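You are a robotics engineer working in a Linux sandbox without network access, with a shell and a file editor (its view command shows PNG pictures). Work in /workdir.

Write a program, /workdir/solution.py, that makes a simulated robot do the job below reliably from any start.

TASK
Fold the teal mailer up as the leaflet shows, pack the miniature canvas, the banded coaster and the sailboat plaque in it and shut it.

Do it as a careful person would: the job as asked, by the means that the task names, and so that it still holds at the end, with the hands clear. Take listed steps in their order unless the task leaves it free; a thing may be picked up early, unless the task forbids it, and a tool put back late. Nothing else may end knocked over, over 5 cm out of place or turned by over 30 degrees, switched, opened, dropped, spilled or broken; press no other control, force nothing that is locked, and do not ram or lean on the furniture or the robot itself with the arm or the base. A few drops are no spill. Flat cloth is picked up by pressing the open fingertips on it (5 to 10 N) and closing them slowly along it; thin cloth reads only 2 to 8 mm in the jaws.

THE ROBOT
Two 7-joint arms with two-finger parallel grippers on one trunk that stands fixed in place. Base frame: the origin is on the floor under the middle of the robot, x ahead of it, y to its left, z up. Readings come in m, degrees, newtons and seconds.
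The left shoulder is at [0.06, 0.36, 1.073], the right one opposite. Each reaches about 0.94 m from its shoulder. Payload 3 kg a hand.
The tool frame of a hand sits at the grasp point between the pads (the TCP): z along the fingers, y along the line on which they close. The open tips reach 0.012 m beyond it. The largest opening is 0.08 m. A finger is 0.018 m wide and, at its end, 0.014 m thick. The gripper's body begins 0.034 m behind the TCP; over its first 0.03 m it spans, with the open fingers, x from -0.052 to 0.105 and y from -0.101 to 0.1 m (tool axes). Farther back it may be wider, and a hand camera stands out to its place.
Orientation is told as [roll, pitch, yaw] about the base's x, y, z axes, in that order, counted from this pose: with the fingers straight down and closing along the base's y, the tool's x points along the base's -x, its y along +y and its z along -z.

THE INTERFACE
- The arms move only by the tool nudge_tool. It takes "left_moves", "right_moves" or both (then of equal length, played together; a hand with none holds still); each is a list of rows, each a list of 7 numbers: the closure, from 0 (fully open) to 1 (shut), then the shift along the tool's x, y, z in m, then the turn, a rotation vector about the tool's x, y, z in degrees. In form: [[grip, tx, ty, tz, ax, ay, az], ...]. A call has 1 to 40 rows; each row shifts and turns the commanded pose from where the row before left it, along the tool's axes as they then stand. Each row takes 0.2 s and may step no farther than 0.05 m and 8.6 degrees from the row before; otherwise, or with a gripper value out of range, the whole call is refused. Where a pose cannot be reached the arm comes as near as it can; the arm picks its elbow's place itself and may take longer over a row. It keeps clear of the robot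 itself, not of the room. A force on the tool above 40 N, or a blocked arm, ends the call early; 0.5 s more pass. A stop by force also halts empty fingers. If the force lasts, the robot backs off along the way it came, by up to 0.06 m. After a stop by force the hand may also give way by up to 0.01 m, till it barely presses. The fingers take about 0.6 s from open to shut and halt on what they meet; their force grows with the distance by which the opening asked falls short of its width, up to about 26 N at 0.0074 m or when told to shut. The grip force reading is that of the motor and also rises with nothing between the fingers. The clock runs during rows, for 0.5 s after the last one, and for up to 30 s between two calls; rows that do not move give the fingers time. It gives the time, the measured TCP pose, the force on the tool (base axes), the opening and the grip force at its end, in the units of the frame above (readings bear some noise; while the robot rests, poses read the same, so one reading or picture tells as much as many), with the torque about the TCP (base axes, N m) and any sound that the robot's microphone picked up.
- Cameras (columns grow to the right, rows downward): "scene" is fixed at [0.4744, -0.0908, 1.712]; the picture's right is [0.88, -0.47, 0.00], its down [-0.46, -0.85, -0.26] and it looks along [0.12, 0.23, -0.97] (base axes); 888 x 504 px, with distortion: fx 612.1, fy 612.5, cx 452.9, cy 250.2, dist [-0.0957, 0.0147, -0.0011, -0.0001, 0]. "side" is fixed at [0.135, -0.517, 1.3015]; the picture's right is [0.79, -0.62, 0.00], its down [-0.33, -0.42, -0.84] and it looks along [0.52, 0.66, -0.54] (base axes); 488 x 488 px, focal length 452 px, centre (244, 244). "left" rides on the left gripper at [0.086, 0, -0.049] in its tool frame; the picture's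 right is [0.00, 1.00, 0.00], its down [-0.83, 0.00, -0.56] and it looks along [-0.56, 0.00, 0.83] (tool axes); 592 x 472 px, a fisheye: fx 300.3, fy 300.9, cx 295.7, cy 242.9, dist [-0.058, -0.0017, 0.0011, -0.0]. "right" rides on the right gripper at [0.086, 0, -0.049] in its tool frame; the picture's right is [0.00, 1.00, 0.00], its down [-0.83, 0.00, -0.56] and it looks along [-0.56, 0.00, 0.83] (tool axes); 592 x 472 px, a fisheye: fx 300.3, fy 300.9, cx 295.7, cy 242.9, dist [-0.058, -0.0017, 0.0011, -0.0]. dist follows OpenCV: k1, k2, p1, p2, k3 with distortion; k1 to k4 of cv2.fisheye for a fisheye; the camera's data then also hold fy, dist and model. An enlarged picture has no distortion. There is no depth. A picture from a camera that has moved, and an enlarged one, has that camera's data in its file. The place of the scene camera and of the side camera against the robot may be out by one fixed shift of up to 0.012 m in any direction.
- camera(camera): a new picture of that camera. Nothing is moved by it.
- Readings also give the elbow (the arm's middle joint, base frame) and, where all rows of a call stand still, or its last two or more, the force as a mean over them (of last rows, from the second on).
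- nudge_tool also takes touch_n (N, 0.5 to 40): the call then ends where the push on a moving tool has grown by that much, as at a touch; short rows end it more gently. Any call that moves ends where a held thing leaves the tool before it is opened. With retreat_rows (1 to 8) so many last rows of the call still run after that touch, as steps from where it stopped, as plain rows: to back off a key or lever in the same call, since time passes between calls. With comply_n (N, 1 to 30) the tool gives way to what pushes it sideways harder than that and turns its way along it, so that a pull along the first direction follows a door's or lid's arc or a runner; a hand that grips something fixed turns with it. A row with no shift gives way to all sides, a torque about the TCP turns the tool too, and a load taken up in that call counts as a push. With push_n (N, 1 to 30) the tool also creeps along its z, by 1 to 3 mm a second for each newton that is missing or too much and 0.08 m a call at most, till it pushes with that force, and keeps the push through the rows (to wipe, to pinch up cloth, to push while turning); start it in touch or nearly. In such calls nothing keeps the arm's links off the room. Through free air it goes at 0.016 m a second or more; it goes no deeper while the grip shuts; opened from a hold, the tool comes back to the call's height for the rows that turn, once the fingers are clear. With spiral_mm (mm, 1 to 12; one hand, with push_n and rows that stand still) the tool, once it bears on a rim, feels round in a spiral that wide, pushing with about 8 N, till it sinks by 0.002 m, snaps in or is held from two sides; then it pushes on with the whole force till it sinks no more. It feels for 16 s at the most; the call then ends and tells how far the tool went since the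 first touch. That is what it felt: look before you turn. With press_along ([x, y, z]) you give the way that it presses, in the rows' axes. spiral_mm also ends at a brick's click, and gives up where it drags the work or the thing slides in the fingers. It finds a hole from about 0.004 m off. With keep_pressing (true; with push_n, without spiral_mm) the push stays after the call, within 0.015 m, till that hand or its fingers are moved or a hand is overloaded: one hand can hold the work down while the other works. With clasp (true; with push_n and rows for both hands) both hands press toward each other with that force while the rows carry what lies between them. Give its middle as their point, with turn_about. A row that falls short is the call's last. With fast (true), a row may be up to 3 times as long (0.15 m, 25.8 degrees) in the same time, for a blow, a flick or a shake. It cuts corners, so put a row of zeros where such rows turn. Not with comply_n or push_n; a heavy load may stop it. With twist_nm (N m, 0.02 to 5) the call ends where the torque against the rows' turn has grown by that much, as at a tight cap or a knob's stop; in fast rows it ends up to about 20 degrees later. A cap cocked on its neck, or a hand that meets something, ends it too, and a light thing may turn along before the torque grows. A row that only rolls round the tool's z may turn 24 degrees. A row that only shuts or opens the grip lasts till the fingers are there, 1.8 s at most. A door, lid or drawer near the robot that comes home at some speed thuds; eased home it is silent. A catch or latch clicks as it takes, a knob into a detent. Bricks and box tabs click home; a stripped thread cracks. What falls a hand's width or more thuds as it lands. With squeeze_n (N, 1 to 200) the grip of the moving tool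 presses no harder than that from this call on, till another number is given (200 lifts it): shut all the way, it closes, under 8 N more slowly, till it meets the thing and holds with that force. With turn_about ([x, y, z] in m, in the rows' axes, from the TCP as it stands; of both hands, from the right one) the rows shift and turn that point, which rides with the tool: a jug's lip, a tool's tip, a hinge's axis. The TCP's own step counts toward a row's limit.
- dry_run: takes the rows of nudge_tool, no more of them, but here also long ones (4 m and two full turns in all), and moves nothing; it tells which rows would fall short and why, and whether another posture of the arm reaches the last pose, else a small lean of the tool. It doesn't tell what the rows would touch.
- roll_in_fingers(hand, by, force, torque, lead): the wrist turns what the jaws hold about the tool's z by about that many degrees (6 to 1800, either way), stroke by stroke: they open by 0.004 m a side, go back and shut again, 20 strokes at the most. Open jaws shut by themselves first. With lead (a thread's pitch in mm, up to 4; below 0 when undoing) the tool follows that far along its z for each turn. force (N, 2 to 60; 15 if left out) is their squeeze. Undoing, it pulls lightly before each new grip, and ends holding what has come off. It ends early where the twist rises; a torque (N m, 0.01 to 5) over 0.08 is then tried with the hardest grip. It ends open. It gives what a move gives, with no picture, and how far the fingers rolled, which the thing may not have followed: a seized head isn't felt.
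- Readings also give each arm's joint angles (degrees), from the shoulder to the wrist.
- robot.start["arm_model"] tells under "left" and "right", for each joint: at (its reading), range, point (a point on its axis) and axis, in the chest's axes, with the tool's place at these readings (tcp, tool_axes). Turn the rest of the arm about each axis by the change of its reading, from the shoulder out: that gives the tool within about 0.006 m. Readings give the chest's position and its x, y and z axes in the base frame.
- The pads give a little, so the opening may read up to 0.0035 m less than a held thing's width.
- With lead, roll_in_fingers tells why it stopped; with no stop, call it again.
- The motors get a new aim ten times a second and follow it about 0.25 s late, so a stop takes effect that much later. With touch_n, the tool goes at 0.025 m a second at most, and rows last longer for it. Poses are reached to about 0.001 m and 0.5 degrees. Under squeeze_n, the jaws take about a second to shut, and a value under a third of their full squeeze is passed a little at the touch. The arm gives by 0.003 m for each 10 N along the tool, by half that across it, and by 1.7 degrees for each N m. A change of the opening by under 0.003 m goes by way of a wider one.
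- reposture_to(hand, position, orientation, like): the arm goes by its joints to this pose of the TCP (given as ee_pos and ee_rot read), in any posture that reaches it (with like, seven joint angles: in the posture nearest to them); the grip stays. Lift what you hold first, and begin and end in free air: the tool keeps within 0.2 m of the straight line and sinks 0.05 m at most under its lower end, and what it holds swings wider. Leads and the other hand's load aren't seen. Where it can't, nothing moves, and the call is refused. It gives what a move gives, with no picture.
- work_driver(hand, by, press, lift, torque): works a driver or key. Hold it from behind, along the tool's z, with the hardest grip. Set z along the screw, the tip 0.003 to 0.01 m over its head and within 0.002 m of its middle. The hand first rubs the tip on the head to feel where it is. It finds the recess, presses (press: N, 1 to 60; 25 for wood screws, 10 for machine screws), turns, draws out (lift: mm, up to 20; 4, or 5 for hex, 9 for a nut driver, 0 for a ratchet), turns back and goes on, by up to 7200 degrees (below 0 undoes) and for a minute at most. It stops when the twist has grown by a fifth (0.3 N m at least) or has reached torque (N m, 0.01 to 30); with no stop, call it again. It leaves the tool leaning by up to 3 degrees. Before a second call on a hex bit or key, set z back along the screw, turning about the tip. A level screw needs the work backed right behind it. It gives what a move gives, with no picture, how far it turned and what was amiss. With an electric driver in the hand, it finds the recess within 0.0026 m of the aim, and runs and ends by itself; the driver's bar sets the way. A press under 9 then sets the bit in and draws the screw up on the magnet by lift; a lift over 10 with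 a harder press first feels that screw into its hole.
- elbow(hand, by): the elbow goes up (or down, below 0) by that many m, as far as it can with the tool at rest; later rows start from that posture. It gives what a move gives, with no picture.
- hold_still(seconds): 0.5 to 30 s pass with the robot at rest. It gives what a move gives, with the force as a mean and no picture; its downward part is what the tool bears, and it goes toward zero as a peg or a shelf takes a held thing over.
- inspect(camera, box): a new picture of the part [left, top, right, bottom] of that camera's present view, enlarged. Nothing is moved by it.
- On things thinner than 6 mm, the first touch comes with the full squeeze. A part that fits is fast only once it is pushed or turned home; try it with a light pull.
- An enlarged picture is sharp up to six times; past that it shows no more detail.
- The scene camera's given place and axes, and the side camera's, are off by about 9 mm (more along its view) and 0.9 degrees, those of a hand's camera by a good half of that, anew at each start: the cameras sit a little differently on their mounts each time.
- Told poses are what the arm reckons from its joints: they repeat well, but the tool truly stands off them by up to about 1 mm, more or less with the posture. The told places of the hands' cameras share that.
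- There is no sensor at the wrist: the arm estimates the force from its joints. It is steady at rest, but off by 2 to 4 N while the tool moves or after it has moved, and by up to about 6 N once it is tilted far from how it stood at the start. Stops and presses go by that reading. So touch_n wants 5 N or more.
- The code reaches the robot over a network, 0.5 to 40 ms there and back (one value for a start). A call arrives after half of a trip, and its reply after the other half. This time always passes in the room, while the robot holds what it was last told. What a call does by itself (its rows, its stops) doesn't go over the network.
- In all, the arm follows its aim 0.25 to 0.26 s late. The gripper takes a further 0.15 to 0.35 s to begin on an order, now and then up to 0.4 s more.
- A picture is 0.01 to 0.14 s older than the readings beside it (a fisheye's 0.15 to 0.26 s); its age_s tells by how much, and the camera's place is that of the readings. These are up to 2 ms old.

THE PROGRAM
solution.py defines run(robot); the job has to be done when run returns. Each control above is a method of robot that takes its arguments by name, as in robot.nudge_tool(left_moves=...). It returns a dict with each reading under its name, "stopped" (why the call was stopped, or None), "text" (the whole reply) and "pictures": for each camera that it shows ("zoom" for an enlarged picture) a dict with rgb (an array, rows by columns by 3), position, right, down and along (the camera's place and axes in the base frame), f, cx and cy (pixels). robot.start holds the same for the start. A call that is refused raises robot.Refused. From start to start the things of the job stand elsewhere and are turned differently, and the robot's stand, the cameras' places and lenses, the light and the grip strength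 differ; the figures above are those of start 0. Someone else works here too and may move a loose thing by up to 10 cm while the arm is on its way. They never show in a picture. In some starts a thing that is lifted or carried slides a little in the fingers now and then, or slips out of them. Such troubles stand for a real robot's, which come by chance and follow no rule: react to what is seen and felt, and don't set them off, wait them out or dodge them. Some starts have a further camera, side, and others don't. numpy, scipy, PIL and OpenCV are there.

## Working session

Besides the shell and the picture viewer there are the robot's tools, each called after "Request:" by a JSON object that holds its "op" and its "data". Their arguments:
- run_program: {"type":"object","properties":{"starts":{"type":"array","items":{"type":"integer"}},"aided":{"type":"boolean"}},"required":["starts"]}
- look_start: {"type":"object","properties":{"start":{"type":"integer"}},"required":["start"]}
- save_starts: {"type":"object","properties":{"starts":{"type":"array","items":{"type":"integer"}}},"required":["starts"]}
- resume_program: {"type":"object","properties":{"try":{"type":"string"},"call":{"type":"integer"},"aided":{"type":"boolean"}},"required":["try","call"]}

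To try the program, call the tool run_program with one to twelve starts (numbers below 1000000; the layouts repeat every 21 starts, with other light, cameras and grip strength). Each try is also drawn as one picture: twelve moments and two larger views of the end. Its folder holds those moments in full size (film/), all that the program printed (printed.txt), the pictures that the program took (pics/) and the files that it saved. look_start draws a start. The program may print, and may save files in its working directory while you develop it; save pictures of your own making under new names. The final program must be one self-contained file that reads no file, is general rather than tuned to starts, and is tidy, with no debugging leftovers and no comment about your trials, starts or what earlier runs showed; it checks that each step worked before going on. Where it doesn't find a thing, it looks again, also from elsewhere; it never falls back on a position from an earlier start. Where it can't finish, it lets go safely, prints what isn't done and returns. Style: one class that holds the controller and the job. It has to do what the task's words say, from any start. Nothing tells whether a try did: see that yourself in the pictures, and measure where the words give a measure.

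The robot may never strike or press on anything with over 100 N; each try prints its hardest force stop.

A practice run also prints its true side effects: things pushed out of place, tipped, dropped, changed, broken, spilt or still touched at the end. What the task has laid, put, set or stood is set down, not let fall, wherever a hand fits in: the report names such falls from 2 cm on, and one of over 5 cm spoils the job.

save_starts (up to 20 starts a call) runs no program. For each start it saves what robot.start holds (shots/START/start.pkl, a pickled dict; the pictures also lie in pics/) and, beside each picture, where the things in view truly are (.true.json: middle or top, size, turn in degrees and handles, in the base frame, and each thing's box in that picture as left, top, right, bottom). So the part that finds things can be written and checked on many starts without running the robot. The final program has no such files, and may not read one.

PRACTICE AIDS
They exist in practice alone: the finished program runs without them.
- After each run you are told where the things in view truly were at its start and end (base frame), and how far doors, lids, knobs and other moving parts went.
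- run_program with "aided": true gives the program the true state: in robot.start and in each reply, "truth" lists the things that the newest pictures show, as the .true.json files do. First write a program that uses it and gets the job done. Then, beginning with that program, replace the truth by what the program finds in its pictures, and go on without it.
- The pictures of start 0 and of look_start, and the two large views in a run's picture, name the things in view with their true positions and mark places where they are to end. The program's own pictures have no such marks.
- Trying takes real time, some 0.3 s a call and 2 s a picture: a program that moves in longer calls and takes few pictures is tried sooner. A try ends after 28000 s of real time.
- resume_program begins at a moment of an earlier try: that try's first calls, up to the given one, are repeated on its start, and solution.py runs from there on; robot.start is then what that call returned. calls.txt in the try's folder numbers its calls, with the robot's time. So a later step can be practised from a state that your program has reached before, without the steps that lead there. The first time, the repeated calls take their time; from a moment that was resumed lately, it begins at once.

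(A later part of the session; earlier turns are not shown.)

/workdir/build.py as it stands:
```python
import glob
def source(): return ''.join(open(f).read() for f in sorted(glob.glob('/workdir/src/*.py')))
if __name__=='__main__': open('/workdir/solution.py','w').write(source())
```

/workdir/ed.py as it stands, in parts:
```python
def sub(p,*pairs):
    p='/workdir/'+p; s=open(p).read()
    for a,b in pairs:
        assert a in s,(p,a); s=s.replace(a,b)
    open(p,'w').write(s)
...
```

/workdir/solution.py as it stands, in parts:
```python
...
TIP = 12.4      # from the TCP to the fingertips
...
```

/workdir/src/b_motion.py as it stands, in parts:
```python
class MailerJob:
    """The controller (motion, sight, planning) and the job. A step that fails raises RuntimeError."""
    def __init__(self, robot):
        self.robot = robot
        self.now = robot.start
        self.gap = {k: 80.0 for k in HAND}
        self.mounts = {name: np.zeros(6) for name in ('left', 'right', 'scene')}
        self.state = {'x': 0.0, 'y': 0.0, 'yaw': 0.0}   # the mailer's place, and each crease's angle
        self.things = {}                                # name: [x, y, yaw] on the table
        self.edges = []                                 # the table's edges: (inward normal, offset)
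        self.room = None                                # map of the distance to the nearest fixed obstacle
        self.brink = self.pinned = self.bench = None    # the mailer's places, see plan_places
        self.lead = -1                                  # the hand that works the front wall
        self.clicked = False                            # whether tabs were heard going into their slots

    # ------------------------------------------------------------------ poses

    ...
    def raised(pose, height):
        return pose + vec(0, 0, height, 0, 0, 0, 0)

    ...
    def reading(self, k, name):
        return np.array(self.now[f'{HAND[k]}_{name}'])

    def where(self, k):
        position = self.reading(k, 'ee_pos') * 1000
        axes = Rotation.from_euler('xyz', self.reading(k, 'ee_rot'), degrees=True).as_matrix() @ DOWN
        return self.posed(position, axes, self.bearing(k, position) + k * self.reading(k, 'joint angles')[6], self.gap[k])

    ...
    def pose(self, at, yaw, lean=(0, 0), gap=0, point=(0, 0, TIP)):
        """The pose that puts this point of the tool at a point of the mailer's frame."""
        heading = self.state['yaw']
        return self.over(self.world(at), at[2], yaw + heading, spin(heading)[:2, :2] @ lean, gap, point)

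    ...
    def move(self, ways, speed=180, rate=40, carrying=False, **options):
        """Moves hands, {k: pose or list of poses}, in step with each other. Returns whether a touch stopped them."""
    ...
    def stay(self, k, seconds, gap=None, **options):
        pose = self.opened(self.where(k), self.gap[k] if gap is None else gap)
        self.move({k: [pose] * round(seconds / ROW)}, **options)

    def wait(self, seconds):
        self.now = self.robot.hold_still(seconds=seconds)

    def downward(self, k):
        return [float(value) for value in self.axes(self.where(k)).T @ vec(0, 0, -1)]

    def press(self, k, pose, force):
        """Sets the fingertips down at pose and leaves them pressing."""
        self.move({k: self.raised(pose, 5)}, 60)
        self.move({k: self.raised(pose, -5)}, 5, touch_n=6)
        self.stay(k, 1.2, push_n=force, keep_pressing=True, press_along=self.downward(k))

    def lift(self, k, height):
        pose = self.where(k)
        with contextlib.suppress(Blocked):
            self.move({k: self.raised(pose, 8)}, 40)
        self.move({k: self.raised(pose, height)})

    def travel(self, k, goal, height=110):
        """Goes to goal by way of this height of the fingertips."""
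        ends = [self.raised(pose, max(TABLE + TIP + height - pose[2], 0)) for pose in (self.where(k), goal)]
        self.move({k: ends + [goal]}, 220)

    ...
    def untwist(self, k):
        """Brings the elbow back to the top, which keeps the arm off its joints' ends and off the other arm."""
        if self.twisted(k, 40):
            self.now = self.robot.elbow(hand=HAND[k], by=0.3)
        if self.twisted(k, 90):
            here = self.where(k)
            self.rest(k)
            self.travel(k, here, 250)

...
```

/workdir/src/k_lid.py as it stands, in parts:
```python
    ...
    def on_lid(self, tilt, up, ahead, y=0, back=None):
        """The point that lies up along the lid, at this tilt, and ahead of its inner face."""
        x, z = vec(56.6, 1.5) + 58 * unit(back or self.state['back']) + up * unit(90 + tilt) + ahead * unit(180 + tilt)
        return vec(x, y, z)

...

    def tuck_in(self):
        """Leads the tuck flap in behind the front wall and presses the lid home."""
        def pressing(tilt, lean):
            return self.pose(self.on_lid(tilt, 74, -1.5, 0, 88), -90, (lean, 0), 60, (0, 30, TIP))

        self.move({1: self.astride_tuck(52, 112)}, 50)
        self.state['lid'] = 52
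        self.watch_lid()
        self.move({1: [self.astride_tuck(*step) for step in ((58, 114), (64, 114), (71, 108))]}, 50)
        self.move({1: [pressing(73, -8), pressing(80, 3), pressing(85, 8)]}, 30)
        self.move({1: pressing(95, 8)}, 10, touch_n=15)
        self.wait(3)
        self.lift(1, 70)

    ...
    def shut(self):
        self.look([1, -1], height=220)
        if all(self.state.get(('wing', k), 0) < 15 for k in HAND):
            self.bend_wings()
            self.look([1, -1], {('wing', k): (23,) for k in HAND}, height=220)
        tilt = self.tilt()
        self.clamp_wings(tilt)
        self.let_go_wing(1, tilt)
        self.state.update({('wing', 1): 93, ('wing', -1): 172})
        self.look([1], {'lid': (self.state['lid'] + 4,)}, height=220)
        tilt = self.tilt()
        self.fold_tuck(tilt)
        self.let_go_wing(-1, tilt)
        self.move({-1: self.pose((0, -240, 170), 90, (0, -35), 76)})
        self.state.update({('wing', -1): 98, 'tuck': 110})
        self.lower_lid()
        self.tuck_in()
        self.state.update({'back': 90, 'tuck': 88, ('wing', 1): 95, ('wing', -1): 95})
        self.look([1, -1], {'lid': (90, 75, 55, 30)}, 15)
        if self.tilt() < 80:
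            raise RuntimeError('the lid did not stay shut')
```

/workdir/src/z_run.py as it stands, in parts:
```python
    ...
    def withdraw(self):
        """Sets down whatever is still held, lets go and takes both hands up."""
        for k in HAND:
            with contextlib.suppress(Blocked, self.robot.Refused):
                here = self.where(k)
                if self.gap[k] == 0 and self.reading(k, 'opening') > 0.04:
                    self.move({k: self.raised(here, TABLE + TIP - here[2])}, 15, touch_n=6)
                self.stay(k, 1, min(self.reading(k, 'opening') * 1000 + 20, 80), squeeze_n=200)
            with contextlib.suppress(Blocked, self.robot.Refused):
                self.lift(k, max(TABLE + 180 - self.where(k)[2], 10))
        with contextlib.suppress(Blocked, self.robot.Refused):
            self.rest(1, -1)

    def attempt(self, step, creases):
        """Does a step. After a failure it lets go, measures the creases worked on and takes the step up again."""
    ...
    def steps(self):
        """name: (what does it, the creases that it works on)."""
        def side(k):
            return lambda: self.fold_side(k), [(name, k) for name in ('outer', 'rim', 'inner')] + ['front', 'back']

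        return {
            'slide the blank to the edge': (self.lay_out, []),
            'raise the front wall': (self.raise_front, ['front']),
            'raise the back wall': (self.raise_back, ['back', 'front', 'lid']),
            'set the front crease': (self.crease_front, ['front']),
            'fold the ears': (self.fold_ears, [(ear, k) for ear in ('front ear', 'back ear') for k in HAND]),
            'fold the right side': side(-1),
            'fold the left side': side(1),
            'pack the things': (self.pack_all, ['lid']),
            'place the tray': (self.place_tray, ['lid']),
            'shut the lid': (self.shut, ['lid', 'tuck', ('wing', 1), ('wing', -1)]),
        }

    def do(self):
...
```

```bash
cd /workdir && cat > e5.py <<'EOF'
from ed import sub
sub('src/k_lid.py',
('''    def tuck_in(self):
        """Leads the tuck flap in behind the front wall and presses the lid home."""
        def pressing(tilt, lean):
            return self.pose(self.on_lid(tilt, 74, -1.5, 0, 88), -90, (lean, 0), 60, (0, 30, TIP))

''','''    def pressing(self, tilt, lean=8):
        """A fingertip of the left hand on the outside of the lid."""
        return self.pose(self.on_lid(tilt, 74, -1.5, 0, 88), -90, (lean, 0), 60, (0, 30, TIP))

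    def pressed_past(self, tilt):
        return self.where(1)[2] < self.pressing(tilt)[2]

    def tuck_in(self):
        """Leads the tuck flap in behind the front wall and presses the lid down."""
'''),
('''        self.move({1: [pressing(73, -8), pressing(80, 3), pressing(85, 8)]}, 30)
        self.move({1: pressing(95, 8)}, 10, touch_n=15)
        self.wait(3)
''','''        self.move({1: [self.pressing(73, -8), self.pressing(80, 3), self.pressing(85)]}, 30)
        self.move({1: self.pressing(95)}, 10, touch_n=15)
        self.wait(3)
        self.seated = self.pressed_past(89.5)
'''),
('''            raise RuntimeError('the lid did not stay shut')
''','''            raise RuntimeError('the lid did not stay shut')

    def seat_lid(self):
        """If the lid stopped short of the walls' tops, as when a wing bears on a packed thing, presses it on firmly."""
        if self.seated:
            return
        self.travel(1, self.raised(self.pressing(87), 20), 130)
        self.press(1, self.pressing(87), 20)
        for _ in range(10):
            if not self.pressed_past(92):
                self.stay(1, 2.4, push_n=28, press_along=self.downward(1))
        self.seated = self.pressed_past(90)
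        self.lift(1, 70)
        if not self.seated:
            raise RuntimeError('the lid stands proud of the walls')
'''))
sub('src/b_motion.py',
('''        self.clicked = False                            # whether tabs were heard going into their slots
''','''        self.clicked = False                            # whether tabs were heard going into their slots
        self.seated = False                             # whether the lid was felt to go right down
'''))
sub('src/z_run.py',
('''                here = self.where(k)
                if self.gap[k] == 0 and self.reading(k, 'opening') > 0.04:
''','''                here, opening = self.where(k), self.reading(k, 'opening') * 1000
                if self.gap[k] == 0 and opening > 40:
'''),
('''min(self.reading(k, 'opening') * 1000 + 20, 80), squeeze_n=200)''','''min(opening + (8 if opening > 40 else 20), 80), squeeze_n=200)'''),
("""('wing', -1)]),
        }""","""('wing', -1)]),
            'press the lid home': (self.seat_lid, []),
        }"""))
EOF
cat ed.py | head -20; python3 e5.py; python3 build.py; diff sol_v4.py solution.py | wc -l; cp solution.py sol_v5.py
cat >> solution.py <<'EOF'


def run(robot):
    j = MailerJob(robot)
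    j.gap = {1: 60.0, -1: 76.0}
    j.state = {'x': 496.0, 'y': 75.0, 'yaw': -2.0, 'front': 88, 'back': 90, 'lid': 86, 'tuck': 90}
    j.wait(3)
    print(j.where(1)[2], [round(j.pressing(t)[2], 1) for t in (87, 89.5, 90, 92)])
    j.seated = j.pressed_past(89.5)
    j.lift(1, 70)
    j.move({1: j.pose((0, 170, 220), -90, (0, 30), 80)})
    j.attempt(j.seat_lid, [])
    print(j.seated)
    j.withdraw()
EOF
```

```text
def sub(p,*pairs):
    p='/workdir/'+p; s=open(p).read()
    for a,b in pairs:
        assert a in s,(p,a); s=s.replace(a,b)
    open(p,'w').write(s)
def cut(p,a,b,new):
    p='/workdir/'+p; s=open(p).read(); i=s.index(a); j=s.index(b,i+1) if b else len(s); open(p,'w').write(s[:i]+new+s[j:])
52
```

Request:
{"op": "resume_program", "data": {"try": "136_start157", "call": 491, "aided": true}}

```text
start 157: the program ran to its end; ended at 757 s after 18 calls; force stops 0; side effects: none; picture: runs/139_start157/film.png
truly, at the start (base frame, m): teal mailer middle [0.48, 0.098, 0.741], turned -39.0 degrees; miniature canvas middle [0.532, -0.133, 0.748], turned -103.0 degrees; teal mailer inside top [0.483, 0.101, 0.743], turned -39.0 degrees; banded coaster middle [0.314, 0.001, 0.748], turned -166.0 degrees; sailboat plaque middle [0.402, -0.101, 0.749], turned -28.0 degrees; teal mailer left lid wing middle [0.508, 0.295, 0.741], turned to 0.0 degrees (shut 90.0, open 0.0); teal mailer left back ear middle [0.445, 0.236, 0.741], turned to 0.0 degrees (shut 90.0, open 0.0); teal mailer back wall middle [0.534, 0.164, 0.741], turned to -0.0 degrees (shut 90.0, open 0.0); teal mailer lid middle [0.588, 0.229, 0.741], turned to -0.0 degrees (shut 90.0, open 0.0); teal mailer tuck flap middle [0.639, 0.291, 0.741], turned to -0.0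 degrees (shut 90.0, open 0.0); teal mailer left outer wall middle [0.385, 0.176, 0.741], turned to -0.0 degrees (shut 90.0, open 0.0); teal mailer left wall top middle [0.36, 0.196, 0.741], turned to 0.0 degrees (shut 90.0, open 0.0); teal mailer right lid wing middle [0.668, 0.164, 0.741], turned to 0.0 degrees (shut 90.0, open 0.0); teal mailer left inner wall middle [0.336, 0.217, 0.741], turned to 0.0 degrees (shut 90.0, open 0.0); teal mailer right back ear middle [0.622, 0.09, 0.741], turned to 0.0 degrees (shut 90.0, open 0.0); teal mailer left front ear middle [0.338, 0.106, 0.741], turned to -0.0 degrees (shut 90.0, open 0.0)
truly, at the end (base frame, m): teal mailer middle [0.496, 0.075, 0.741], turned -92.0 degrees; holed disc middle [0.535, 0.459, 0.75], turned -90.0 degrees; brush carousel leaflet middle [0.799, 0.612, 0.873], turned -90.0 degrees; cast iron foot middle [0.515, 0.612, 0.819], turned -90.0 degrees; spacer tube middle [0.37, 0.538, 0.787], turned -90.0 degrees; top knob middle [0.37, 0.464, 0.76], turned -90.0 degrees; ball ring middle [0.37, 0.612, 0.76], turned -90.0 degrees; teal mailer left wall top middle [0.5, 0.165, 0.8], turned to 85.9 degrees (shut 90.0, open 0.0); peg board middle [0.37, 0.612, 0.753], turned -90.0 degrees; teal mailer left outer wall middle [0.5, 0.169, 0.771], turned to 89.5 degrees (shut 90.0, open 0.0); teal mailer left inner wall middle [0.5, 0.162, 0.771], turned to 93.3 degrees (shut 90.0, open 0.0); teal mailer left lid wing middle [0.501, 0.156, 0.776], turned to 92.9 degrees (shut 90.0, open 0.0); teal mailer left front ear middle [0.467, 0.167, 0.77], turned to 89.5 degrees (shut 90.0, open 0.0); drip pan middle [0.535, 0.765, 0.752], turned -90.0 degrees; bearing washer middle [0.37, 0.686, 0.759],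 turned -90.0 degrees
truly, parts that move: teal mailer left lid wing turns from 90 (shut) to 0 (open) degrees: 0 at the start, 0 to 92.9 on the way, 92.9 at the end; teal mailer left back ear turns from 90 (shut) to 0 (open) degrees: 0 at the start, 0 to 0 on the way, 0 at the end; teal mailer back wall turns from 90 (shut) to 0 (open) degrees: -0 at the start, -0 to 91.3 on the way, 90.2 at the end; teal mailer lid turns from 90 (shut) to 0 (open) degrees: -0 at the start, -0 to 92.2 on the way, 92.2 at the end; teal mailer tuck flap turns from 90 (shut) to 0 (open) degrees: -0 at the start, -0 to 93.8 on the way, 87.2 at the end; teal mailer left outer wall turns from 90 (shut) to 0 (open) degrees: -0 at the start, -0 to 89.5 on the way, 89.5 at the end; teal mailer left wall top turns from 90 (shut) to 0 (open) degrees: 0 at the start, 0 to 85.9 on the way, 85.9 at the end; teal mailer right lid wing turns from 90 (shut) to 0 (open) degrees: 0 at the start, 0 to 111.1 on the way, 98.5 at the end
821.0 [np.float64(821.3), np.float64(818.1), np.float64(817.4), np.float64(814.8)]
True
```

```bash
cd /workdir && cp sol_v5.py solution.py; tail -30 runs/139_start157/calls.txt | tr '\n' ';'; diff sol_v4.py sol_v5.py | cut -c1-150; awk 'length>130' solution.py | wc -l
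```

```text
480 717.0 s camera;481 719.5 s nudge_tool;482 720.5 s hold_still;483 720.5 s camera;484 720.5 s camera;485 721.6 s nudge_tool;486 722.6 s hold_still;487 722.6 s camera;488 722.6 s camera;489 724.1 s nudge_tool;490 725.6 s nudge_tool;491 727.4 s nudge_tool;492 730.9 s hold_still;493 731.7 s nudge_tool;494 732.6 s nudge_tool;495 734.3 s nudge_tool;496 737.0 s nudge_tool;497 738.0 s nudge_tool;498 740.6 s nudge_tool;499 742.3 s nudge_tool;500 743.0 s nudge_tool;501 744.6 s nudge_tool;502 746.5 s nudge_tool;503 747.2 s nudge_tool;504 747.9 s nudge_tool;505 749.9 s nudge_tool;506 750.6 s nudge_tool;507 751.3 s nudge_tool;508 754.2 s nudge_tool;509 756.9 s nudge_tool;168a169
>         self.seated = False                             # whether the lid was felt to go right down
1546,1549c1547,1552
<     def tuck_in(self):
<         """Leads the tuck flap in behind the front wall and presses the lid home."""
<         def pressing(tilt, lean):
<             return self.pose(self.on_lid(tilt, 74, -1.5, 0, 88), -90, (lean, 0), 60, (0, 30, TIP))
---
>     def pressing(self, tilt, lean=8):
>         """A fingertip of the left hand on the outside of the lid."""
>         return self.pose(self.on_lid(tilt, 74, -1.5, 0, 88), -90, (lean, 0), 60, (0, 30, TIP))
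> 
>     def pressed_past(self, tilt):
>         return self.where(1)[2] < self.pressing(tilt)[2]
1550a1554,1555
>     def tuck_in(self):
>         """Leads the tuck flap in behind the front wall and presses the lid down."""
1555,1556c1560,1561
<         self.move({1: [pressing(73, -8), pressing(80, 3), pressing(85, 8)]}, 30)
<         self.move({1: pressing(95, 8)}, 10, touch_n=15)
---
>         self.move({1: [self.pressing(73, -8), self.pressing(80, 3), self.pressing(85)]}, 30)
>         self.move({1: self.pressing(95)}, 10, touch_n=15)
1557a1563
>         self.seated = self.pressed_past(89.5)
1587a1594,1607
>     def seat_lid(self):
>         """If the lid stopped short of the walls' tops, as when a wing bears on a packed thing, presses it on firmly."""
>         if self.seated:
>             return
>         self.travel(1, self.raised(self.pressing(87), 20), 130)
>         self.press(1, self.pressing(87), 20)
>         for _ in range(10):
>             if not self.pressed_past(92):
>                 self.stay(1, 2.4, push_n=28, press_along=self.downward(1))
>         self.seated = self.pressed_past(90)
>         self.lift(1, 70)
>         if not self.seated:
>             raise RuntimeError('the lid stands proud of the walls')
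> 
1594,1595c1614,1615
<                 here = self.where(k)
<                 if self.gap[k] == 0 and self.reading(k, 'opening') > 0.04:
---
>                 here, opening = self.where(k), self.reading(k, 'opening') * 1000
>                 if self.gap[k] == 0 and opening > 40:
1597c1617
<                 self.stay(k, 1, min(self.reading(k, 'opening') * 1000 + 20, 80), squeeze_n=200)
---
>                 self.stay(k, 1, min(opening + (8 if opening > 40 else 20), 80), squeeze_n=200)
1631a1652
>             'press the lid home': (self.seat_lid, []),
0
```

Request:
{"op": "run_program", "data": {"starts": [159,160,161,162,163,164,165,166,167,168,178,179]}}

```text
start 159: the program ran to its end; ended at 650 s after 441 calls; force stops 0; side effects: none; picture: runs/140_start159/film.png
truly, at the start (base frame, m): teal mailer middle [0.454, 0.157, 0.741], turned -129.0 degrees; miniature canvas middle [0.619, -0.118, 0.748], turned -8.0 degrees; teal mailer inside top [0.457, 0.155, 0.743], turned -129.0 degrees; banded coaster middle [0.41, -0.089, 0.748], turned 73.0 degrees; sailboat plaque middle [0.701, -0.102, 0.749], turned 106.0 degrees; teal mailer left inner wall middle [0.571, 0.302, 0.741], turned to 0.0 degrees (shut 90.0, open 0.0); teal mailer left wall top middle [0.551, 0.278, 0.741], turned to 0.0 degrees (shut 90.0, open 0.0); teal mailer left outer wall middle [0.531, 0.252, 0.741], turned to -0.0 degrees (shut 90.0, open 0.0); teal mailer left back ear middle [0.591, 0.193, 0.741], turned to 0.0 degrees (shut 90.0, open 0.0); teal mailer left front ear middle [0.461, 0.3, 0.741], turned to -0.0 degrees (shut 90.0, open 0.0); teal mailer left lid wing middle [0.651, 0.13, 0.741], turned to 0.0 degrees (shut 90.0, open 0.0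); holed disc middle [0.585, 0.509, 0.75], turned -90.0 degrees; teal mailer back wall middle [0.52, 0.103, 0.741], turned to -0.0 degrees (shut 90.0, open 0.0); teal mailer front wall middle [0.388, 0.211, 0.741], turned to 0.0 degrees (shut 90.0, open 0.0); top knob middle [0.42, 0.514, 0.76], turned -90.0 degrees; teal mailer lid middle [0.585, 0.051, 0.741], turned to -0.0 degrees (shut 90.0, open 0.0)
truly, at the end (base frame, m): teal mailer middle [0.498, 0.077, 0.741], turned -93.0 degrees; miniature canvas middle [0.501, 0.113, 0.751], turned -2.0 degrees; teal mailer inside top [0.502, 0.077, 0.743], turned -93.0 degrees; banded coaster middle [0.521, 0.036, 0.751], turned 70.0 degrees; holed disc middle [0.585, 0.509, 0.75], turned -90.0 degrees; spacer tube middle [0.42, 0.588, 0.787], turned -90.0 degrees; top knob middle [0.42, 0.514, 0.76], turned -90.0 degrees; cast iron foot middle [0.565, 0.662, 0.819], turned -90.0 degrees; brush carousel leaflet middle [0.848, 0.662, 0.873], turned -90.0 degrees; ball ring middle [0.42, 0.662, 0.76], turned -90.0 degrees; teal mailer left wall top middle [0.503, 0.167, 0.8], turned to 82.0 degrees (shut 90.0, open 0.0); peg board middle [0.42, 0.662, 0.753], turned -90.0 degrees; teal mailer left back ear middle [0.534, 0.165, 0.769], turned to 89.5 degrees (shut 90.0, open 0.0); teal mailer left outer wall middle [0.503, 0.171, 0.771], turned to 89.6 degrees (shut 90.0, open 0.0); teal mailer left inner wall middle [0.503, 0.163, 0.772], turned to 97.2 degrees (shut 90.0, open 0.0); teal mailer left lid wing middle [0.503, 0.158, 0.776], turned to 92.9 degrees (shut 90.0, open 0.0)
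truly, parts that move: teal mailer left inner wall turns from 90 (shut) to 0 (open) degrees: 0 at the start, -0.6 to 112.5 on the way, 97.2 at the end; teal mailer left wall top turns from 90 (shut) to 0 (open) degrees: 0 at the start, -1 to 91.4 on the way, 82 at the end; teal mailer left outer wall turns from 90 (shut) to 0 (open) degrees: -0 at the start, -1.9 to 90.4 on the way, 89.6 at the end; teal mailer left back ear turns from 90 (shut) to 0 (open) degrees: 0 at the start, -0.3 to 132.7 on the way, 89.5 at the end; teal mailer left front ear turns from 90 (shut) to 0 (open) degrees: -0 at the start, -16.7 to 133.6 on the way, 89.5 at the end; teal mailer left lid wing turns from 90 (shut) to 0 (open) degrees: 0 at the start, -0.3 to 172 on the way, 92.9 at the end; teal mailer back wall turns from 90 (shut) to 0 (open) degrees: -0 at the start, -0 to 91.5 on the way, 91.2 at the end; teal mailer front wall turns from 90 (shut) to 0 (open) degrees: 0 at the start, -36.5 to 144.2 on the way, 89.1 at the end
The mailer is folded, packed and shut.

start 160: the program ran to its end; ended at 706 s after 470 calls; force stops 0; side effects: none; picture: runs/140_start160/film.png
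truly, at the start (base frame, m): teal mailer middle [0.498, 0.156, 0.741], turned -66.0 degrees; miniature canvas middle [0.676, -0.109, 0.748], turned -105.0 degrees; teal mailer inside top [0.501, 0.157, 0.743], turned -66.0 degrees; banded coaster middle [0.723, -0.016, 0.748], turned -7.0 degrees; sailboat plaque middle [0.465, -0.128, 0.749], turned -78.0 degrees; teal mailer right inner wall middle [0.575, -0.014, 0.741], turned to 0.0 degrees (shut 90.0, open 0.0); teal mailer right wall top middle [0.562, 0.015, 0.741], turned to 0.0 degrees (shut 90.0, open 0.0); teal mailer left outer wall middle [0.447, 0.267, 0.741], turned to -0.0 degrees (shut 90.0, open 0.0); teal mailer left back ear middle [0.527, 0.295, 0.741], turned to 0.0 degrees (shut 90.0, open 0.0); teal mailer back wall middle [0.576, 0.191, 0.741], turned to -0.0 degrees (shut 90.0, open 0.0); teal mailer left wall top middle [0.433, 0.297, 0.741], turned to 0.0 degrees (shut 90.0, open 0.0); teal mailer left inner wall middle [0.42, 0.326, 0.741], turned to 0.0 degrees (shut 90.0, open 0.0); teal mailer left front ear middle [0.373, 0.225, 0.741], turned to -0.0 degrees (shut 90.0, open 0.0); teal mailer right outer wall middle [0.548, 0.044, 0.741], turned to -0.0 degrees (shut 90.0, open 0.0); teal mailer front wall middle [0.42, 0.12, 0.741], turned to 0.0 degrees (shut 90.0, open 0.0); teal mailer left lid wing middle [0.61, 0.32, 0.741], turned to 0.0 degrees (shut 90.0, open 0.0)
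truly, at the end (base frame, m): teal mailer middle [0.495, 0.076, 0.741], turned -93.0 degrees; miniature canvas middle [0.501, 0.113, 0.751], turned 179.0 degrees; teal mailer inside top [0.499, 0.076, 0.743], turned -93.0 degrees; banded coaster middle [0.518, 0.033, 0.751], turned -13.0 degrees; sailboat plaque middle [0.471, 0.044, 0.752], turned -92.0 degrees; holed disc middle [0.635, 0.459, 0.75], turned -90.0 degrees; spacer tube middle [0.47, 0.538, 0.787], turned -90.0 degrees; top knob middle [0.47, 0.464, 0.76], turned -90.0 degrees; cast iron foot middle [0.615, 0.612, 0.819], turned -90.0 degrees; ball ring middle [0.47, 0.612, 0.76], turned -90.0 degrees; peg board middle [0.47, 0.612, 0.753], turned -90.0 degrees; bearing washer middle [0.47, 0.686, 0.759], turned -90.0 degrees; brush carousel leaflet middle [0.899, 0.612, 0.873], turned -90.0 degrees; teal mailer left wall top middle [0.501, 0.166, 0.8], turned to 84.6 degrees (shut 90.0, open 0.0); teal mailer left back ear middle [0.532, 0.164, 0.769], turned to 89.5 degrees (shut 90.0, open 0.0); teal mailer left outer wall middle [0.501, 0.169, 0.771], turned to 89.5 degrees (shut 90.0, open 0.0)
truly, parts that move: teal mailer right inner wall turns from 90 (shut) to 0 (open) degrees: 0 at the start, 0 to 124.3 on the way, 99.3 at the end; teal mailer right wall top turns from 90 (shut) to 0 (open) degrees: 0 at the start, -0.6 to 81.3 on the way, 79.9 at the end; teal mailer left outer wall turns from 90 (shut) to 0 (open) degrees: -0 at the start, -1.6 to 90.4 on the way, 89.5 at the end; teal mailer left back ear turns from 90 (shut) to 0 (open) degrees: 0 at the start, -0.2 to 134 on the way, 89.5 at the end; teal mailer back wall turns from 90 (shut) to 0 (open) degrees: -0 at the start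, -0 to 91.5 on the way, 91.3 at the end; teal mailer left wall top turns from 90 (shut) to 0 (open) degrees: 0 at the start, -1.2 to 97.7 on the way, 84.6 at the end; teal mailer left inner wall turns from 90 (shut) to 0 (open) degrees: 0 at the start, -0.9 to 110.6 on the way, 94.7 at the end; teal mailer left front ear turns from 90 (shut) to 0 (open) degrees: -0 at the start, -12.6 to 134 on the way, 89.5 at the end
The mailer is folded, packed and shut.

start 161: the program ran to its end; ended at 770 s after 490 calls; force stops 0; side effects: none; picture: runs/140_start161/film.png
truly, at the start (base frame, m): teal mailer middle [0.491, 0.142, 0.741], turned 160.0 degrees; miniature canvas middle [0.716, -0.147, 0.748], turned 81.0 degrees; teal mailer inside top [0.49, 0.138, 0.743], turned 160.0 degrees; banded coaster middle [0.659, -0.045, 0.748], turned 147.0 degrees; sailboat plaque middle [0.357, -0.169, 0.749], turned -159.0 degrees; teal mailer left front ear middle [0.628, 0.182, 0.741], turned to -0.0 degrees (shut 90.0, open 0.0); teal mailer front wall middle [0.52, 0.222, 0.741], turned to 0.0 degrees (shut 90.0, open 0.0); teal mailer left outer wall middle [0.607, 0.1, 0.741], turned to -0.0 degrees (shut 90.0, open 0.0); mailer leaflet middle [0.855, 0.148, 0.873], turned -88.0 degrees; teal mailer left wall top middle [0.637, 0.089, 0.741], turned to 0.0 degrees (shut 90.0, open 0.0); teal mailer left inner wall middle [0.667, 0.079, 0.741], turned to 0.0 degrees (shut 90.0, open 0.0); teal mailer left back ear middle [0.571, 0.024, 0.741], turned to 0.0 degrees (shut 90.0, open 0.0); teal mailer left lid wing middle [0.531, -0.054, 0.741], turned to 0.0 degrees (shut 90.0, open 0.0); teal mailer right front ear middle [0.411, 0.259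, 0.741], turned to -0.0 degrees (shut 90.0, open 0.0); teal mailer back wall middle [0.462, 0.061, 0.741], turned to -0.0 degrees (shut 90.0, open 0.0); holed disc middle [0.535, 0.459, 0.75], turned -90.0 degrees
truly, at the end (base frame, m): teal mailer middle [0.492, 0.066, 0.741], turned -93.0 degrees; miniature canvas middle [0.495, 0.105, 0.751], turned -1.0 degrees; teal mailer inside top [0.496, 0.066, 0.743], turned -93.0 degrees; banded coaster middle [0.511, 0.024, 0.751], turned 147.0 degrees; holed disc middle [0.535, 0.459, 0.75], turned -90.0 degrees; brush carousel leaflet middle [0.798, 0.612, 0.873], turned -90.0 degrees; cast iron foot middle [0.515, 0.612, 0.819], turned -90.0 degrees; spacer tube middle [0.37, 0.538, 0.787], turned -90.0 degrees; top knob middle [0.37, 0.464, 0.76], turned -90.0 degrees; ball ring middle [0.37, 0.612, 0.76], turned -90.0 degrees; teal mailer left wall top middle [0.497, 0.156, 0.8], turned to 85.5 degrees (shut 90.0, open 0.0); peg board middle [0.37, 0.612, 0.753], turned -90.0 degrees; teal mailer left back ear middle [0.528, 0.154, 0.769], turned to 89.5 degrees (shut 90.0, open 0.0); teal mailer left outer wall middle [0.497, 0.159, 0.771], turned to 89.5 degrees (shut 90.0, open 0.0); teal mailer left inner wall middle [0.497, 0.152, 0.772], turned to 93.8 degrees (shut 90.0, open 0.0); teal mailer left lid wing middle [0.498, 0.146, 0.776], turned to 94.0 degrees (shut 90.0, open 0.0)
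truly, parts that move: teal mailer left front ear turns from 90 (shut) to 0 (open) degrees: -0 at the start, -14.9 to 133 on the way, 89.5 at the end; teal mailer front wall turns from 90 (shut) to 0 (open) degrees: 0 at the start, -36.5 to 143.7 on the way, 89.1 at the end; teal mailer left outer wall turns from 90 (shut) to 0 (open) degrees: -0 at the start, -2 to 90.4 on the way, 89.5 at the end; teal mailer left wall top turns from 90 (shut) to 0 (open) degrees: 0 at the start, -0.5 to 98.2 on the way, 85.5 at the end; teal mailer left inner wall turns from 90 (shut) to 0 (open) degrees: 0 at the start, -0.4 to 109.8 on the way, 93.8 at the end; teal mailer left back ear turns from 90 (shut) to 0 (open) degrees: 0 at the start, -0.2 to 133.4 on the way, 89.5 at the end; teal mailer left lid wing turns from 90 (shut) to 0 (open) degrees: 0 at the start, -0.1 to 172 on the way, 94 at the end; teal mailer right front ear turns from 90 (shut) to 0 (open) degrees: -0 at the start, -14.9 to 134.7 on the way, 89.5 at the end
The mailer is folded, packed and shut.

start 162: the program ran to its end; ended at 633 s after 427 calls; force stops 0; side effects: none; picture: runs/140_start162/film.png
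truly, at the start (base frame, m): teal mailer middle [0.627, 0.126, 0.741], turned -135.0 degrees; miniature canvas middle [0.643, -0.197, 0.748], turned -137.0 degrees; teal mailer inside top [0.63, 0.124, 0.743], turned -135.0 degrees; banded coaster middle [0.539, -0.149, 0.748], turned 45.0 degrees; sailboat plaque middle [0.46, -0.086, 0.749], turned 117.0 degrees; teal mailer front wall middle [0.567, 0.187, 0.741], turned to 0.0 degrees (shut 90.0, open 0.0); teal mailer left front ear middle [0.648, 0.267, 0.741], turned to -0.0 degrees (shut 90.0, open 0.0); teal mailer right front ear middle [0.486, 0.104, 0.741], turned to -0.0 degrees (shut 90.0, open 0.0); teal mailer left outer wall middle [0.713, 0.213, 0.741], turned to -0.0 degrees (shut 90.0, open 0.0); teal mailer right outer wall middle [0.541, 0.04, 0.741], turned to -0.0 degrees (shut 90.0, open 0.0); teal mailer left wall top middle [0.736, 0.236, 0.741], turned to 0.0 degrees (shut 90.0, open 0.0); teal mailer right wall top middle [0.518, 0.017, 0.741], turned to 0.0 degrees (shut 90.0, open 0.0); teal mailer left inner wall middle [0.759, 0.259, 0.741], turned to 0.0 degrees (shut 90.0, open 0.0); teal mailer back wall middle [0.688, 0.066, 0.741], turned to -0.0 degrees (shut 90.0, open 0.0); teal mailer right inner wall middle [0.495, -0.006, 0.741], turned to 0.0 degrees (shut 90.0, open 0.0); teal mailer right lid wing middle [0.675, -0.067, 0.741], turned to 0.0 degrees (shut 90.0, open 0.0)
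truly, at the end (base frame, m): teal mailer middle [0.535, 0.04, 0.741], turned -92.0 degrees; miniature canvas middle [0.538, 0.08, 0.751], turned 178.0 degrees; teal mailer inside top [0.539, 0.04, 0.743], turned -92.0 degrees; banded coaster middle [0.557, -0.001, 0.751], turned 41.0 degrees; sailboat plaque middle [0.507, 0.013, 0.752], turned 88.0 degrees; top knob middle [0.873, 0.42, 0.76], turned -135.0 degrees; spacer tube middle [0.925, 0.472, 0.787], turned -135.0 degrees; teal mailer left wall top middle [0.538, 0.13, 0.8], turned to 86.5 degrees (shut 90.0, open 0.0); teal mailer left outer wall middle [0.538, 0.133, 0.771], turned to 89.5 degrees (shut 90.0, open 0.0); teal mailer left back ear middle [0.569, 0.129, 0.769], turned to 89.5 degrees (shut 90.0, open 0.0); teal mailer left inner wall middle [0.538, 0.126, 0.771], turned to 92.8 degrees (shut 90.0, open 0.0); teal mailer left lid wing middle [0.539, 0.121, 0.776], turned to 93.6 degrees (shut 90.0, open 0.0); teal mailer left front ear middle [0.506, 0.131, 0.77], turned to 89.5 degrees (shut 90.0, open 0.0)
truly, parts that move: teal mailer front wall turns from 90 (shut) to 0 (open) degrees: 0 at the start, -36.4 to 143.8 on the way, 88.8 at the end; teal mailer left front ear turns from 90 (shut) to 0 (open) degrees: -0 at the start, -15.2 to 134.6 on the way, 89.5 at the end; teal mailer right front ear turns from 90 (shut) to 0 (open) degrees: -0 at the start, -15.2 to 135.7 on the way, 89.5 at the end; teal mailer left outer wall turns from 90 (shut) to 0 (open) degrees: -0 at the start, -2 to 90.4 on the way, 89.5 at the end; teal mailer right outer wall turns from 90 (shut) to 0 (open) degrees: -0 at the start, -1.7 to 90.5 on the way, 89.6 at the end; teal mailer left wall top turns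 from 90 (shut) to 0 (open) degrees: 0 at the start, -0.4 to 91.8 on the way, 86.5 at the end; teal mailer right wall top turns from 90 (shut) to 0 (open) degrees: 0 at the start, -0.6 to 82.6 on the way, 80.6 at the end; teal mailer left inner wall turns from 90 (shut) to 0 (open) degrees: 0 at the start, -1.1 to 109.8 on the way, 92.8 at the end
The mailer is folded, packed and shut.

start 163: the program ran to its end; ended at 892 s after 581 calls; force stops 2, the hardest at 40 N; side effects: none; picture: runs/140_start163/film.png
truly, at the start (base frame, m): teal mailer middle [0.505, 0.123, 0.741], turned 40.0 degrees; miniature canvas middle [0.73, 0.046, 0.748], turned 128.0 degrees; teal mailer inside top [0.502, 0.126, 0.743], turned 40.0 degrees; banded coaster middle [0.589, -0.121, 0.748], turned 90.0 degrees; sailboat plaque middle [0.608, -0.039, 0.749], turned 149.0 degrees; teal mailer right lid wing middle [0.474, 0.32, 0.741], turned to 0.0 degrees (shut 90.0, open 0.0); teal mailer right back ear middle [0.538, 0.261, 0.741], turned to 0.0 degrees (shut 90.0, open 0.0); teal mailer right inner wall middle [0.648, 0.243, 0.741], turned to 0.0 degrees (shut 90.0, open 0.0); teal mailer right wall top middle [0.623, 0.222, 0.741], turned to 0.0 degrees (shut 90.0, open 0.0); holed disc middle [0.585, 0.509, 0.75], turned -90.0 degrees; teal mailer right outer wall middle [0.598, 0.202, 0.741], turned to -0.0 degrees (shut 90.0, open 0.0); top knob middle [0.42, 0.514, 0.76], turned -90.0 degrees; teal mailer lid middle [0.396, 0.253, 0.741], turned to -0.0 degrees (shut 90.0, open 0.0); teal mailer back wall middle [0.45, 0.188, 0.741], turned to -0.0 degrees (shut 90.0, open 0.0); teal mailer tuck flap middle [0.344, 0.314, 0.741], turned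 to -0.0 degrees (shut 90.0, open 0.0); teal mailer left front ear middle [0.471, -0.016, 0.741], turned to -0.0 degrees (shut 90.0, open 0.0)
truly, at the end (base frame, m): teal mailer middle [0.488, 0.069, 0.741], turned -92.0 degrees; miniature canvas middle [0.492, 0.107, 0.751], turned 178.0 degrees; teal mailer inside top [0.492, 0.069, 0.743], turned -92.0 degrees; banded coaster middle [0.508, 0.026, 0.751], turned 90.0 degrees; sailboat plaque middle [0.46, 0.034, 0.752], turned 89.0 degrees; holed disc middle [0.585, 0.509, 0.75], turned -90.0 degrees; spacer tube middle [0.42, 0.588, 0.787], turned -90.0 degrees; top knob middle [0.42, 0.514, 0.76], turned -90.0 degrees; cast iron foot middle [0.565, 0.662, 0.819], turned -90.0 degrees; brush carousel leaflet middle [0.849, 0.662, 0.873], turned -90.0 degrees; ball ring middle [0.42, 0.662, 0.76], turned -90.0 degrees; peg board middle [0.42, 0.662, 0.753], turned -90.0 degrees; teal mailer left wall top middle [0.49, 0.159, 0.8], turned to 87.6 degrees (shut 90.0, open 0.0); teal mailer left back ear middle [0.521, 0.159, 0.769], turned to 89.5 degrees (shut 90.0, open 0.0); teal mailer left outer wall middle [0.49, 0.163, 0.771], turned to 89.5 degrees (shut 90.0, open 0.0); teal mailer left inner wall middle [0.49, 0.156, 0.771], turned to 91.7 degrees (shut 90.0, open 0.0)
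truly, parts that move: teal mailer right lid wing turns from 90 (shut) to 0 (open) degrees: 0 at the start, -5.8 to 172 on the way, 103.2 at the end; teal mailer right back ear turns from 90 (shut) to 0 (open) degrees: 0 at the start, 0 to 129.9 on the way, 89.5 at the end; teal mailer right inner wall turns from 90 (shut) to 0 (open) degrees: 0 at the start, 0 to 125.8 on the way, 97 at the end; teal mailer right wall top turns from 90 (shut) to 0 (open) degrees: 0 at the start, -0.5 to 84 on the way, 82.2 at the end; teal mailer right outer wall turns from 90 (shut) to 0 (open) degrees: -0 at the start, -2 to 90.5 on the way, 89.6 at the end; teal mailer lid turns from 90 (shut) to 0 (open) degrees: -0 at the start, -0 to 91.3 on the way, 91.2 at the end; teal mailer back wall turns from 90 (shut) to 0 (open) degrees: -0 at the start, -0 to 91.5 on the way, 91.2 at the end; teal mailer tuck flap turns from 90 (shut) to 0 (open) degrees: -0 at the start, -0 to 115.9 on the way, 88.3 at the end
Trying again: the front wall slipped from the fingers.
The mailer is folded, packed and shut.

start 164: the program ran to its end; ended at 660 s after 448 calls; force stops 0; side effects: none; picture: runs/140_start164/film.png
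truly, at the start (base frame, m): teal mailer middle [0.418, 0.178, 0.741], turned -72.0 degrees; miniature canvas middle [0.662, -0.077, 0.748], turned -132.0 degrees; teal mailer inside top [0.422, 0.179, 0.743], turned -72.0 degrees; banded coaster middle [0.352, -0.106, 0.748], turned -166.0 degrees; sailboat plaque middle [0.582, -0.179, 0.749], turned 67.0 degrees; teal mailer back wall middle [0.499, 0.205, 0.741], turned to -0.0 degrees (shut 90.0, open 0.0); teal mailer lid middle [0.579, 0.232, 0.741], turned to -0.0 degrees (shut 90.0, open 0.0); teal mailer right back ear middle [0.534, 0.096, 0.741], turned to 0.0 degrees (shut 90.0, open 0.0); teal mailer right lid wing middle [0.612, 0.134, 0.741], turned to 0.0 degrees (shut 90.0, open 0.0); teal mailer left back ear middle [0.462, 0.314, 0.741], turned to 0.0 degrees (shut 90.0, open 0.0); teal mailer left lid wing middle [0.547, 0.33, 0.741], turned to 0.0 degrees (shut 90.0, open 0.0); teal mailer tuck flap middle [0.655, 0.257, 0.741], turned to -0.0 degrees (shut 90.0, open 0.0); teal mailer right outer wall middle [0.457, 0.062, 0.741], turned to -0.0 degrees (shut 90.0, open 0.0); teal mailer left outer wall middle [0.379, 0.294, 0.741], turned to -0.0 degrees (shut 90.0, open 0.0); teal mailer right wall top middle [0.467, 0.031, 0.741], turned to 0.0 degrees (shut 90.0, open 0.0); teal mailer right inner wall middle [0.477, 0.001, 0.741], turned to 0.0 degrees (shut 90.0, open 0.0)
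truly, at the end (base frame, m): teal mailer middle [0.499, 0.079, 0.741], turned -91.0 degrees; miniature canvas middle [0.499, 0.117, 0.751], turned 179.0 degrees; teal mailer inside top [0.503, 0.079, 0.743], turned -91.0 degrees; banded coaster middle [0.52, 0.036, 0.751], turned -174.0 degrees; sailboat plaque middle [0.47, 0.045, 0.752], turned 87.0 degrees; holed disc middle [0.535, 0.459, 0.75], turned -90.0 degrees; brush carousel leaflet middle [0.798, 0.612, 0.873], turned -90.0 degrees; cast iron foot middle [0.515, 0.612, 0.819], turned -90.0 degrees; spacer tube middle [0.37, 0.538, 0.787], turned -90.0 degrees; top knob middle [0.37, 0.464, 0.76], turned -90.0 degrees; teal mailer left wall top middle [0.5, 0.169, 0.8], turned to 82.8 degrees (shut 90.0, open 0.0); ball ring middle [0.37, 0.612, 0.76], turned -90.0 degrees; teal mailer left back ear middle [0.531, 0.169, 0.769], turned to 89.5 degrees (shut 90.0, open 0.0); peg board middle [0.37, 0.612, 0.753], turned -90.0 degrees; teal mailer left outer wall middle [0.5, 0.172, 0.771], turned to 89.6 degrees (shut 90.0, open 0.0); teal mailer left inner wall middle [0.5, 0.165, 0.772], turned to 96.4 degrees (shut 90.0, open 0.0)
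truly, parts that move: teal mailer back wall turns from 90 (shut) to 0 (open) degrees: -0 at the start, -0 to 91.3 on the way, 90.7 at the end; teal mailer lid turns from 90 (shut) to 0 (open) degrees: -0 at the start, -0 to 91.7 on the way, 91.7 at the end; teal mailer right back ear turns from 90 (shut) to 0 (open) degrees: 0 at the start, 0 to 133.2 on the way, 89.5 at the end; teal mailer right lid wing turns from 90 (shut) to 0 (open) degrees: 0 at the start, -6.2 to 172 on the way, 103.2 at the end; teal mailer left back ear turns from 90 (shut) to 0 (open) degrees: 0 at the start, -0.2 to 131.9 on the way, 89.5 at the end; teal mailer left lid wing turns from 90 (shut) to 0 (open) degrees: 0 at the start, 0 to 172 on the way, 93.2 at the end; teal mailer tuck flap turns from 90 (shut) to 0 (open) degrees: -0 at the start, -0 to 115.8 on the way, 87.8 at the end; teal mailer right outer wall turns from 90 (shut) to 0 (open) degrees: -0 at the start, -2 to 90.5 on the way, 89.6 at the end
The mailer is folded, packed and shut.

start 165: the program ran to its end; ended at 670 s after 457 calls; force stops 0; side effects: none; picture: runs/140_start165/film.png
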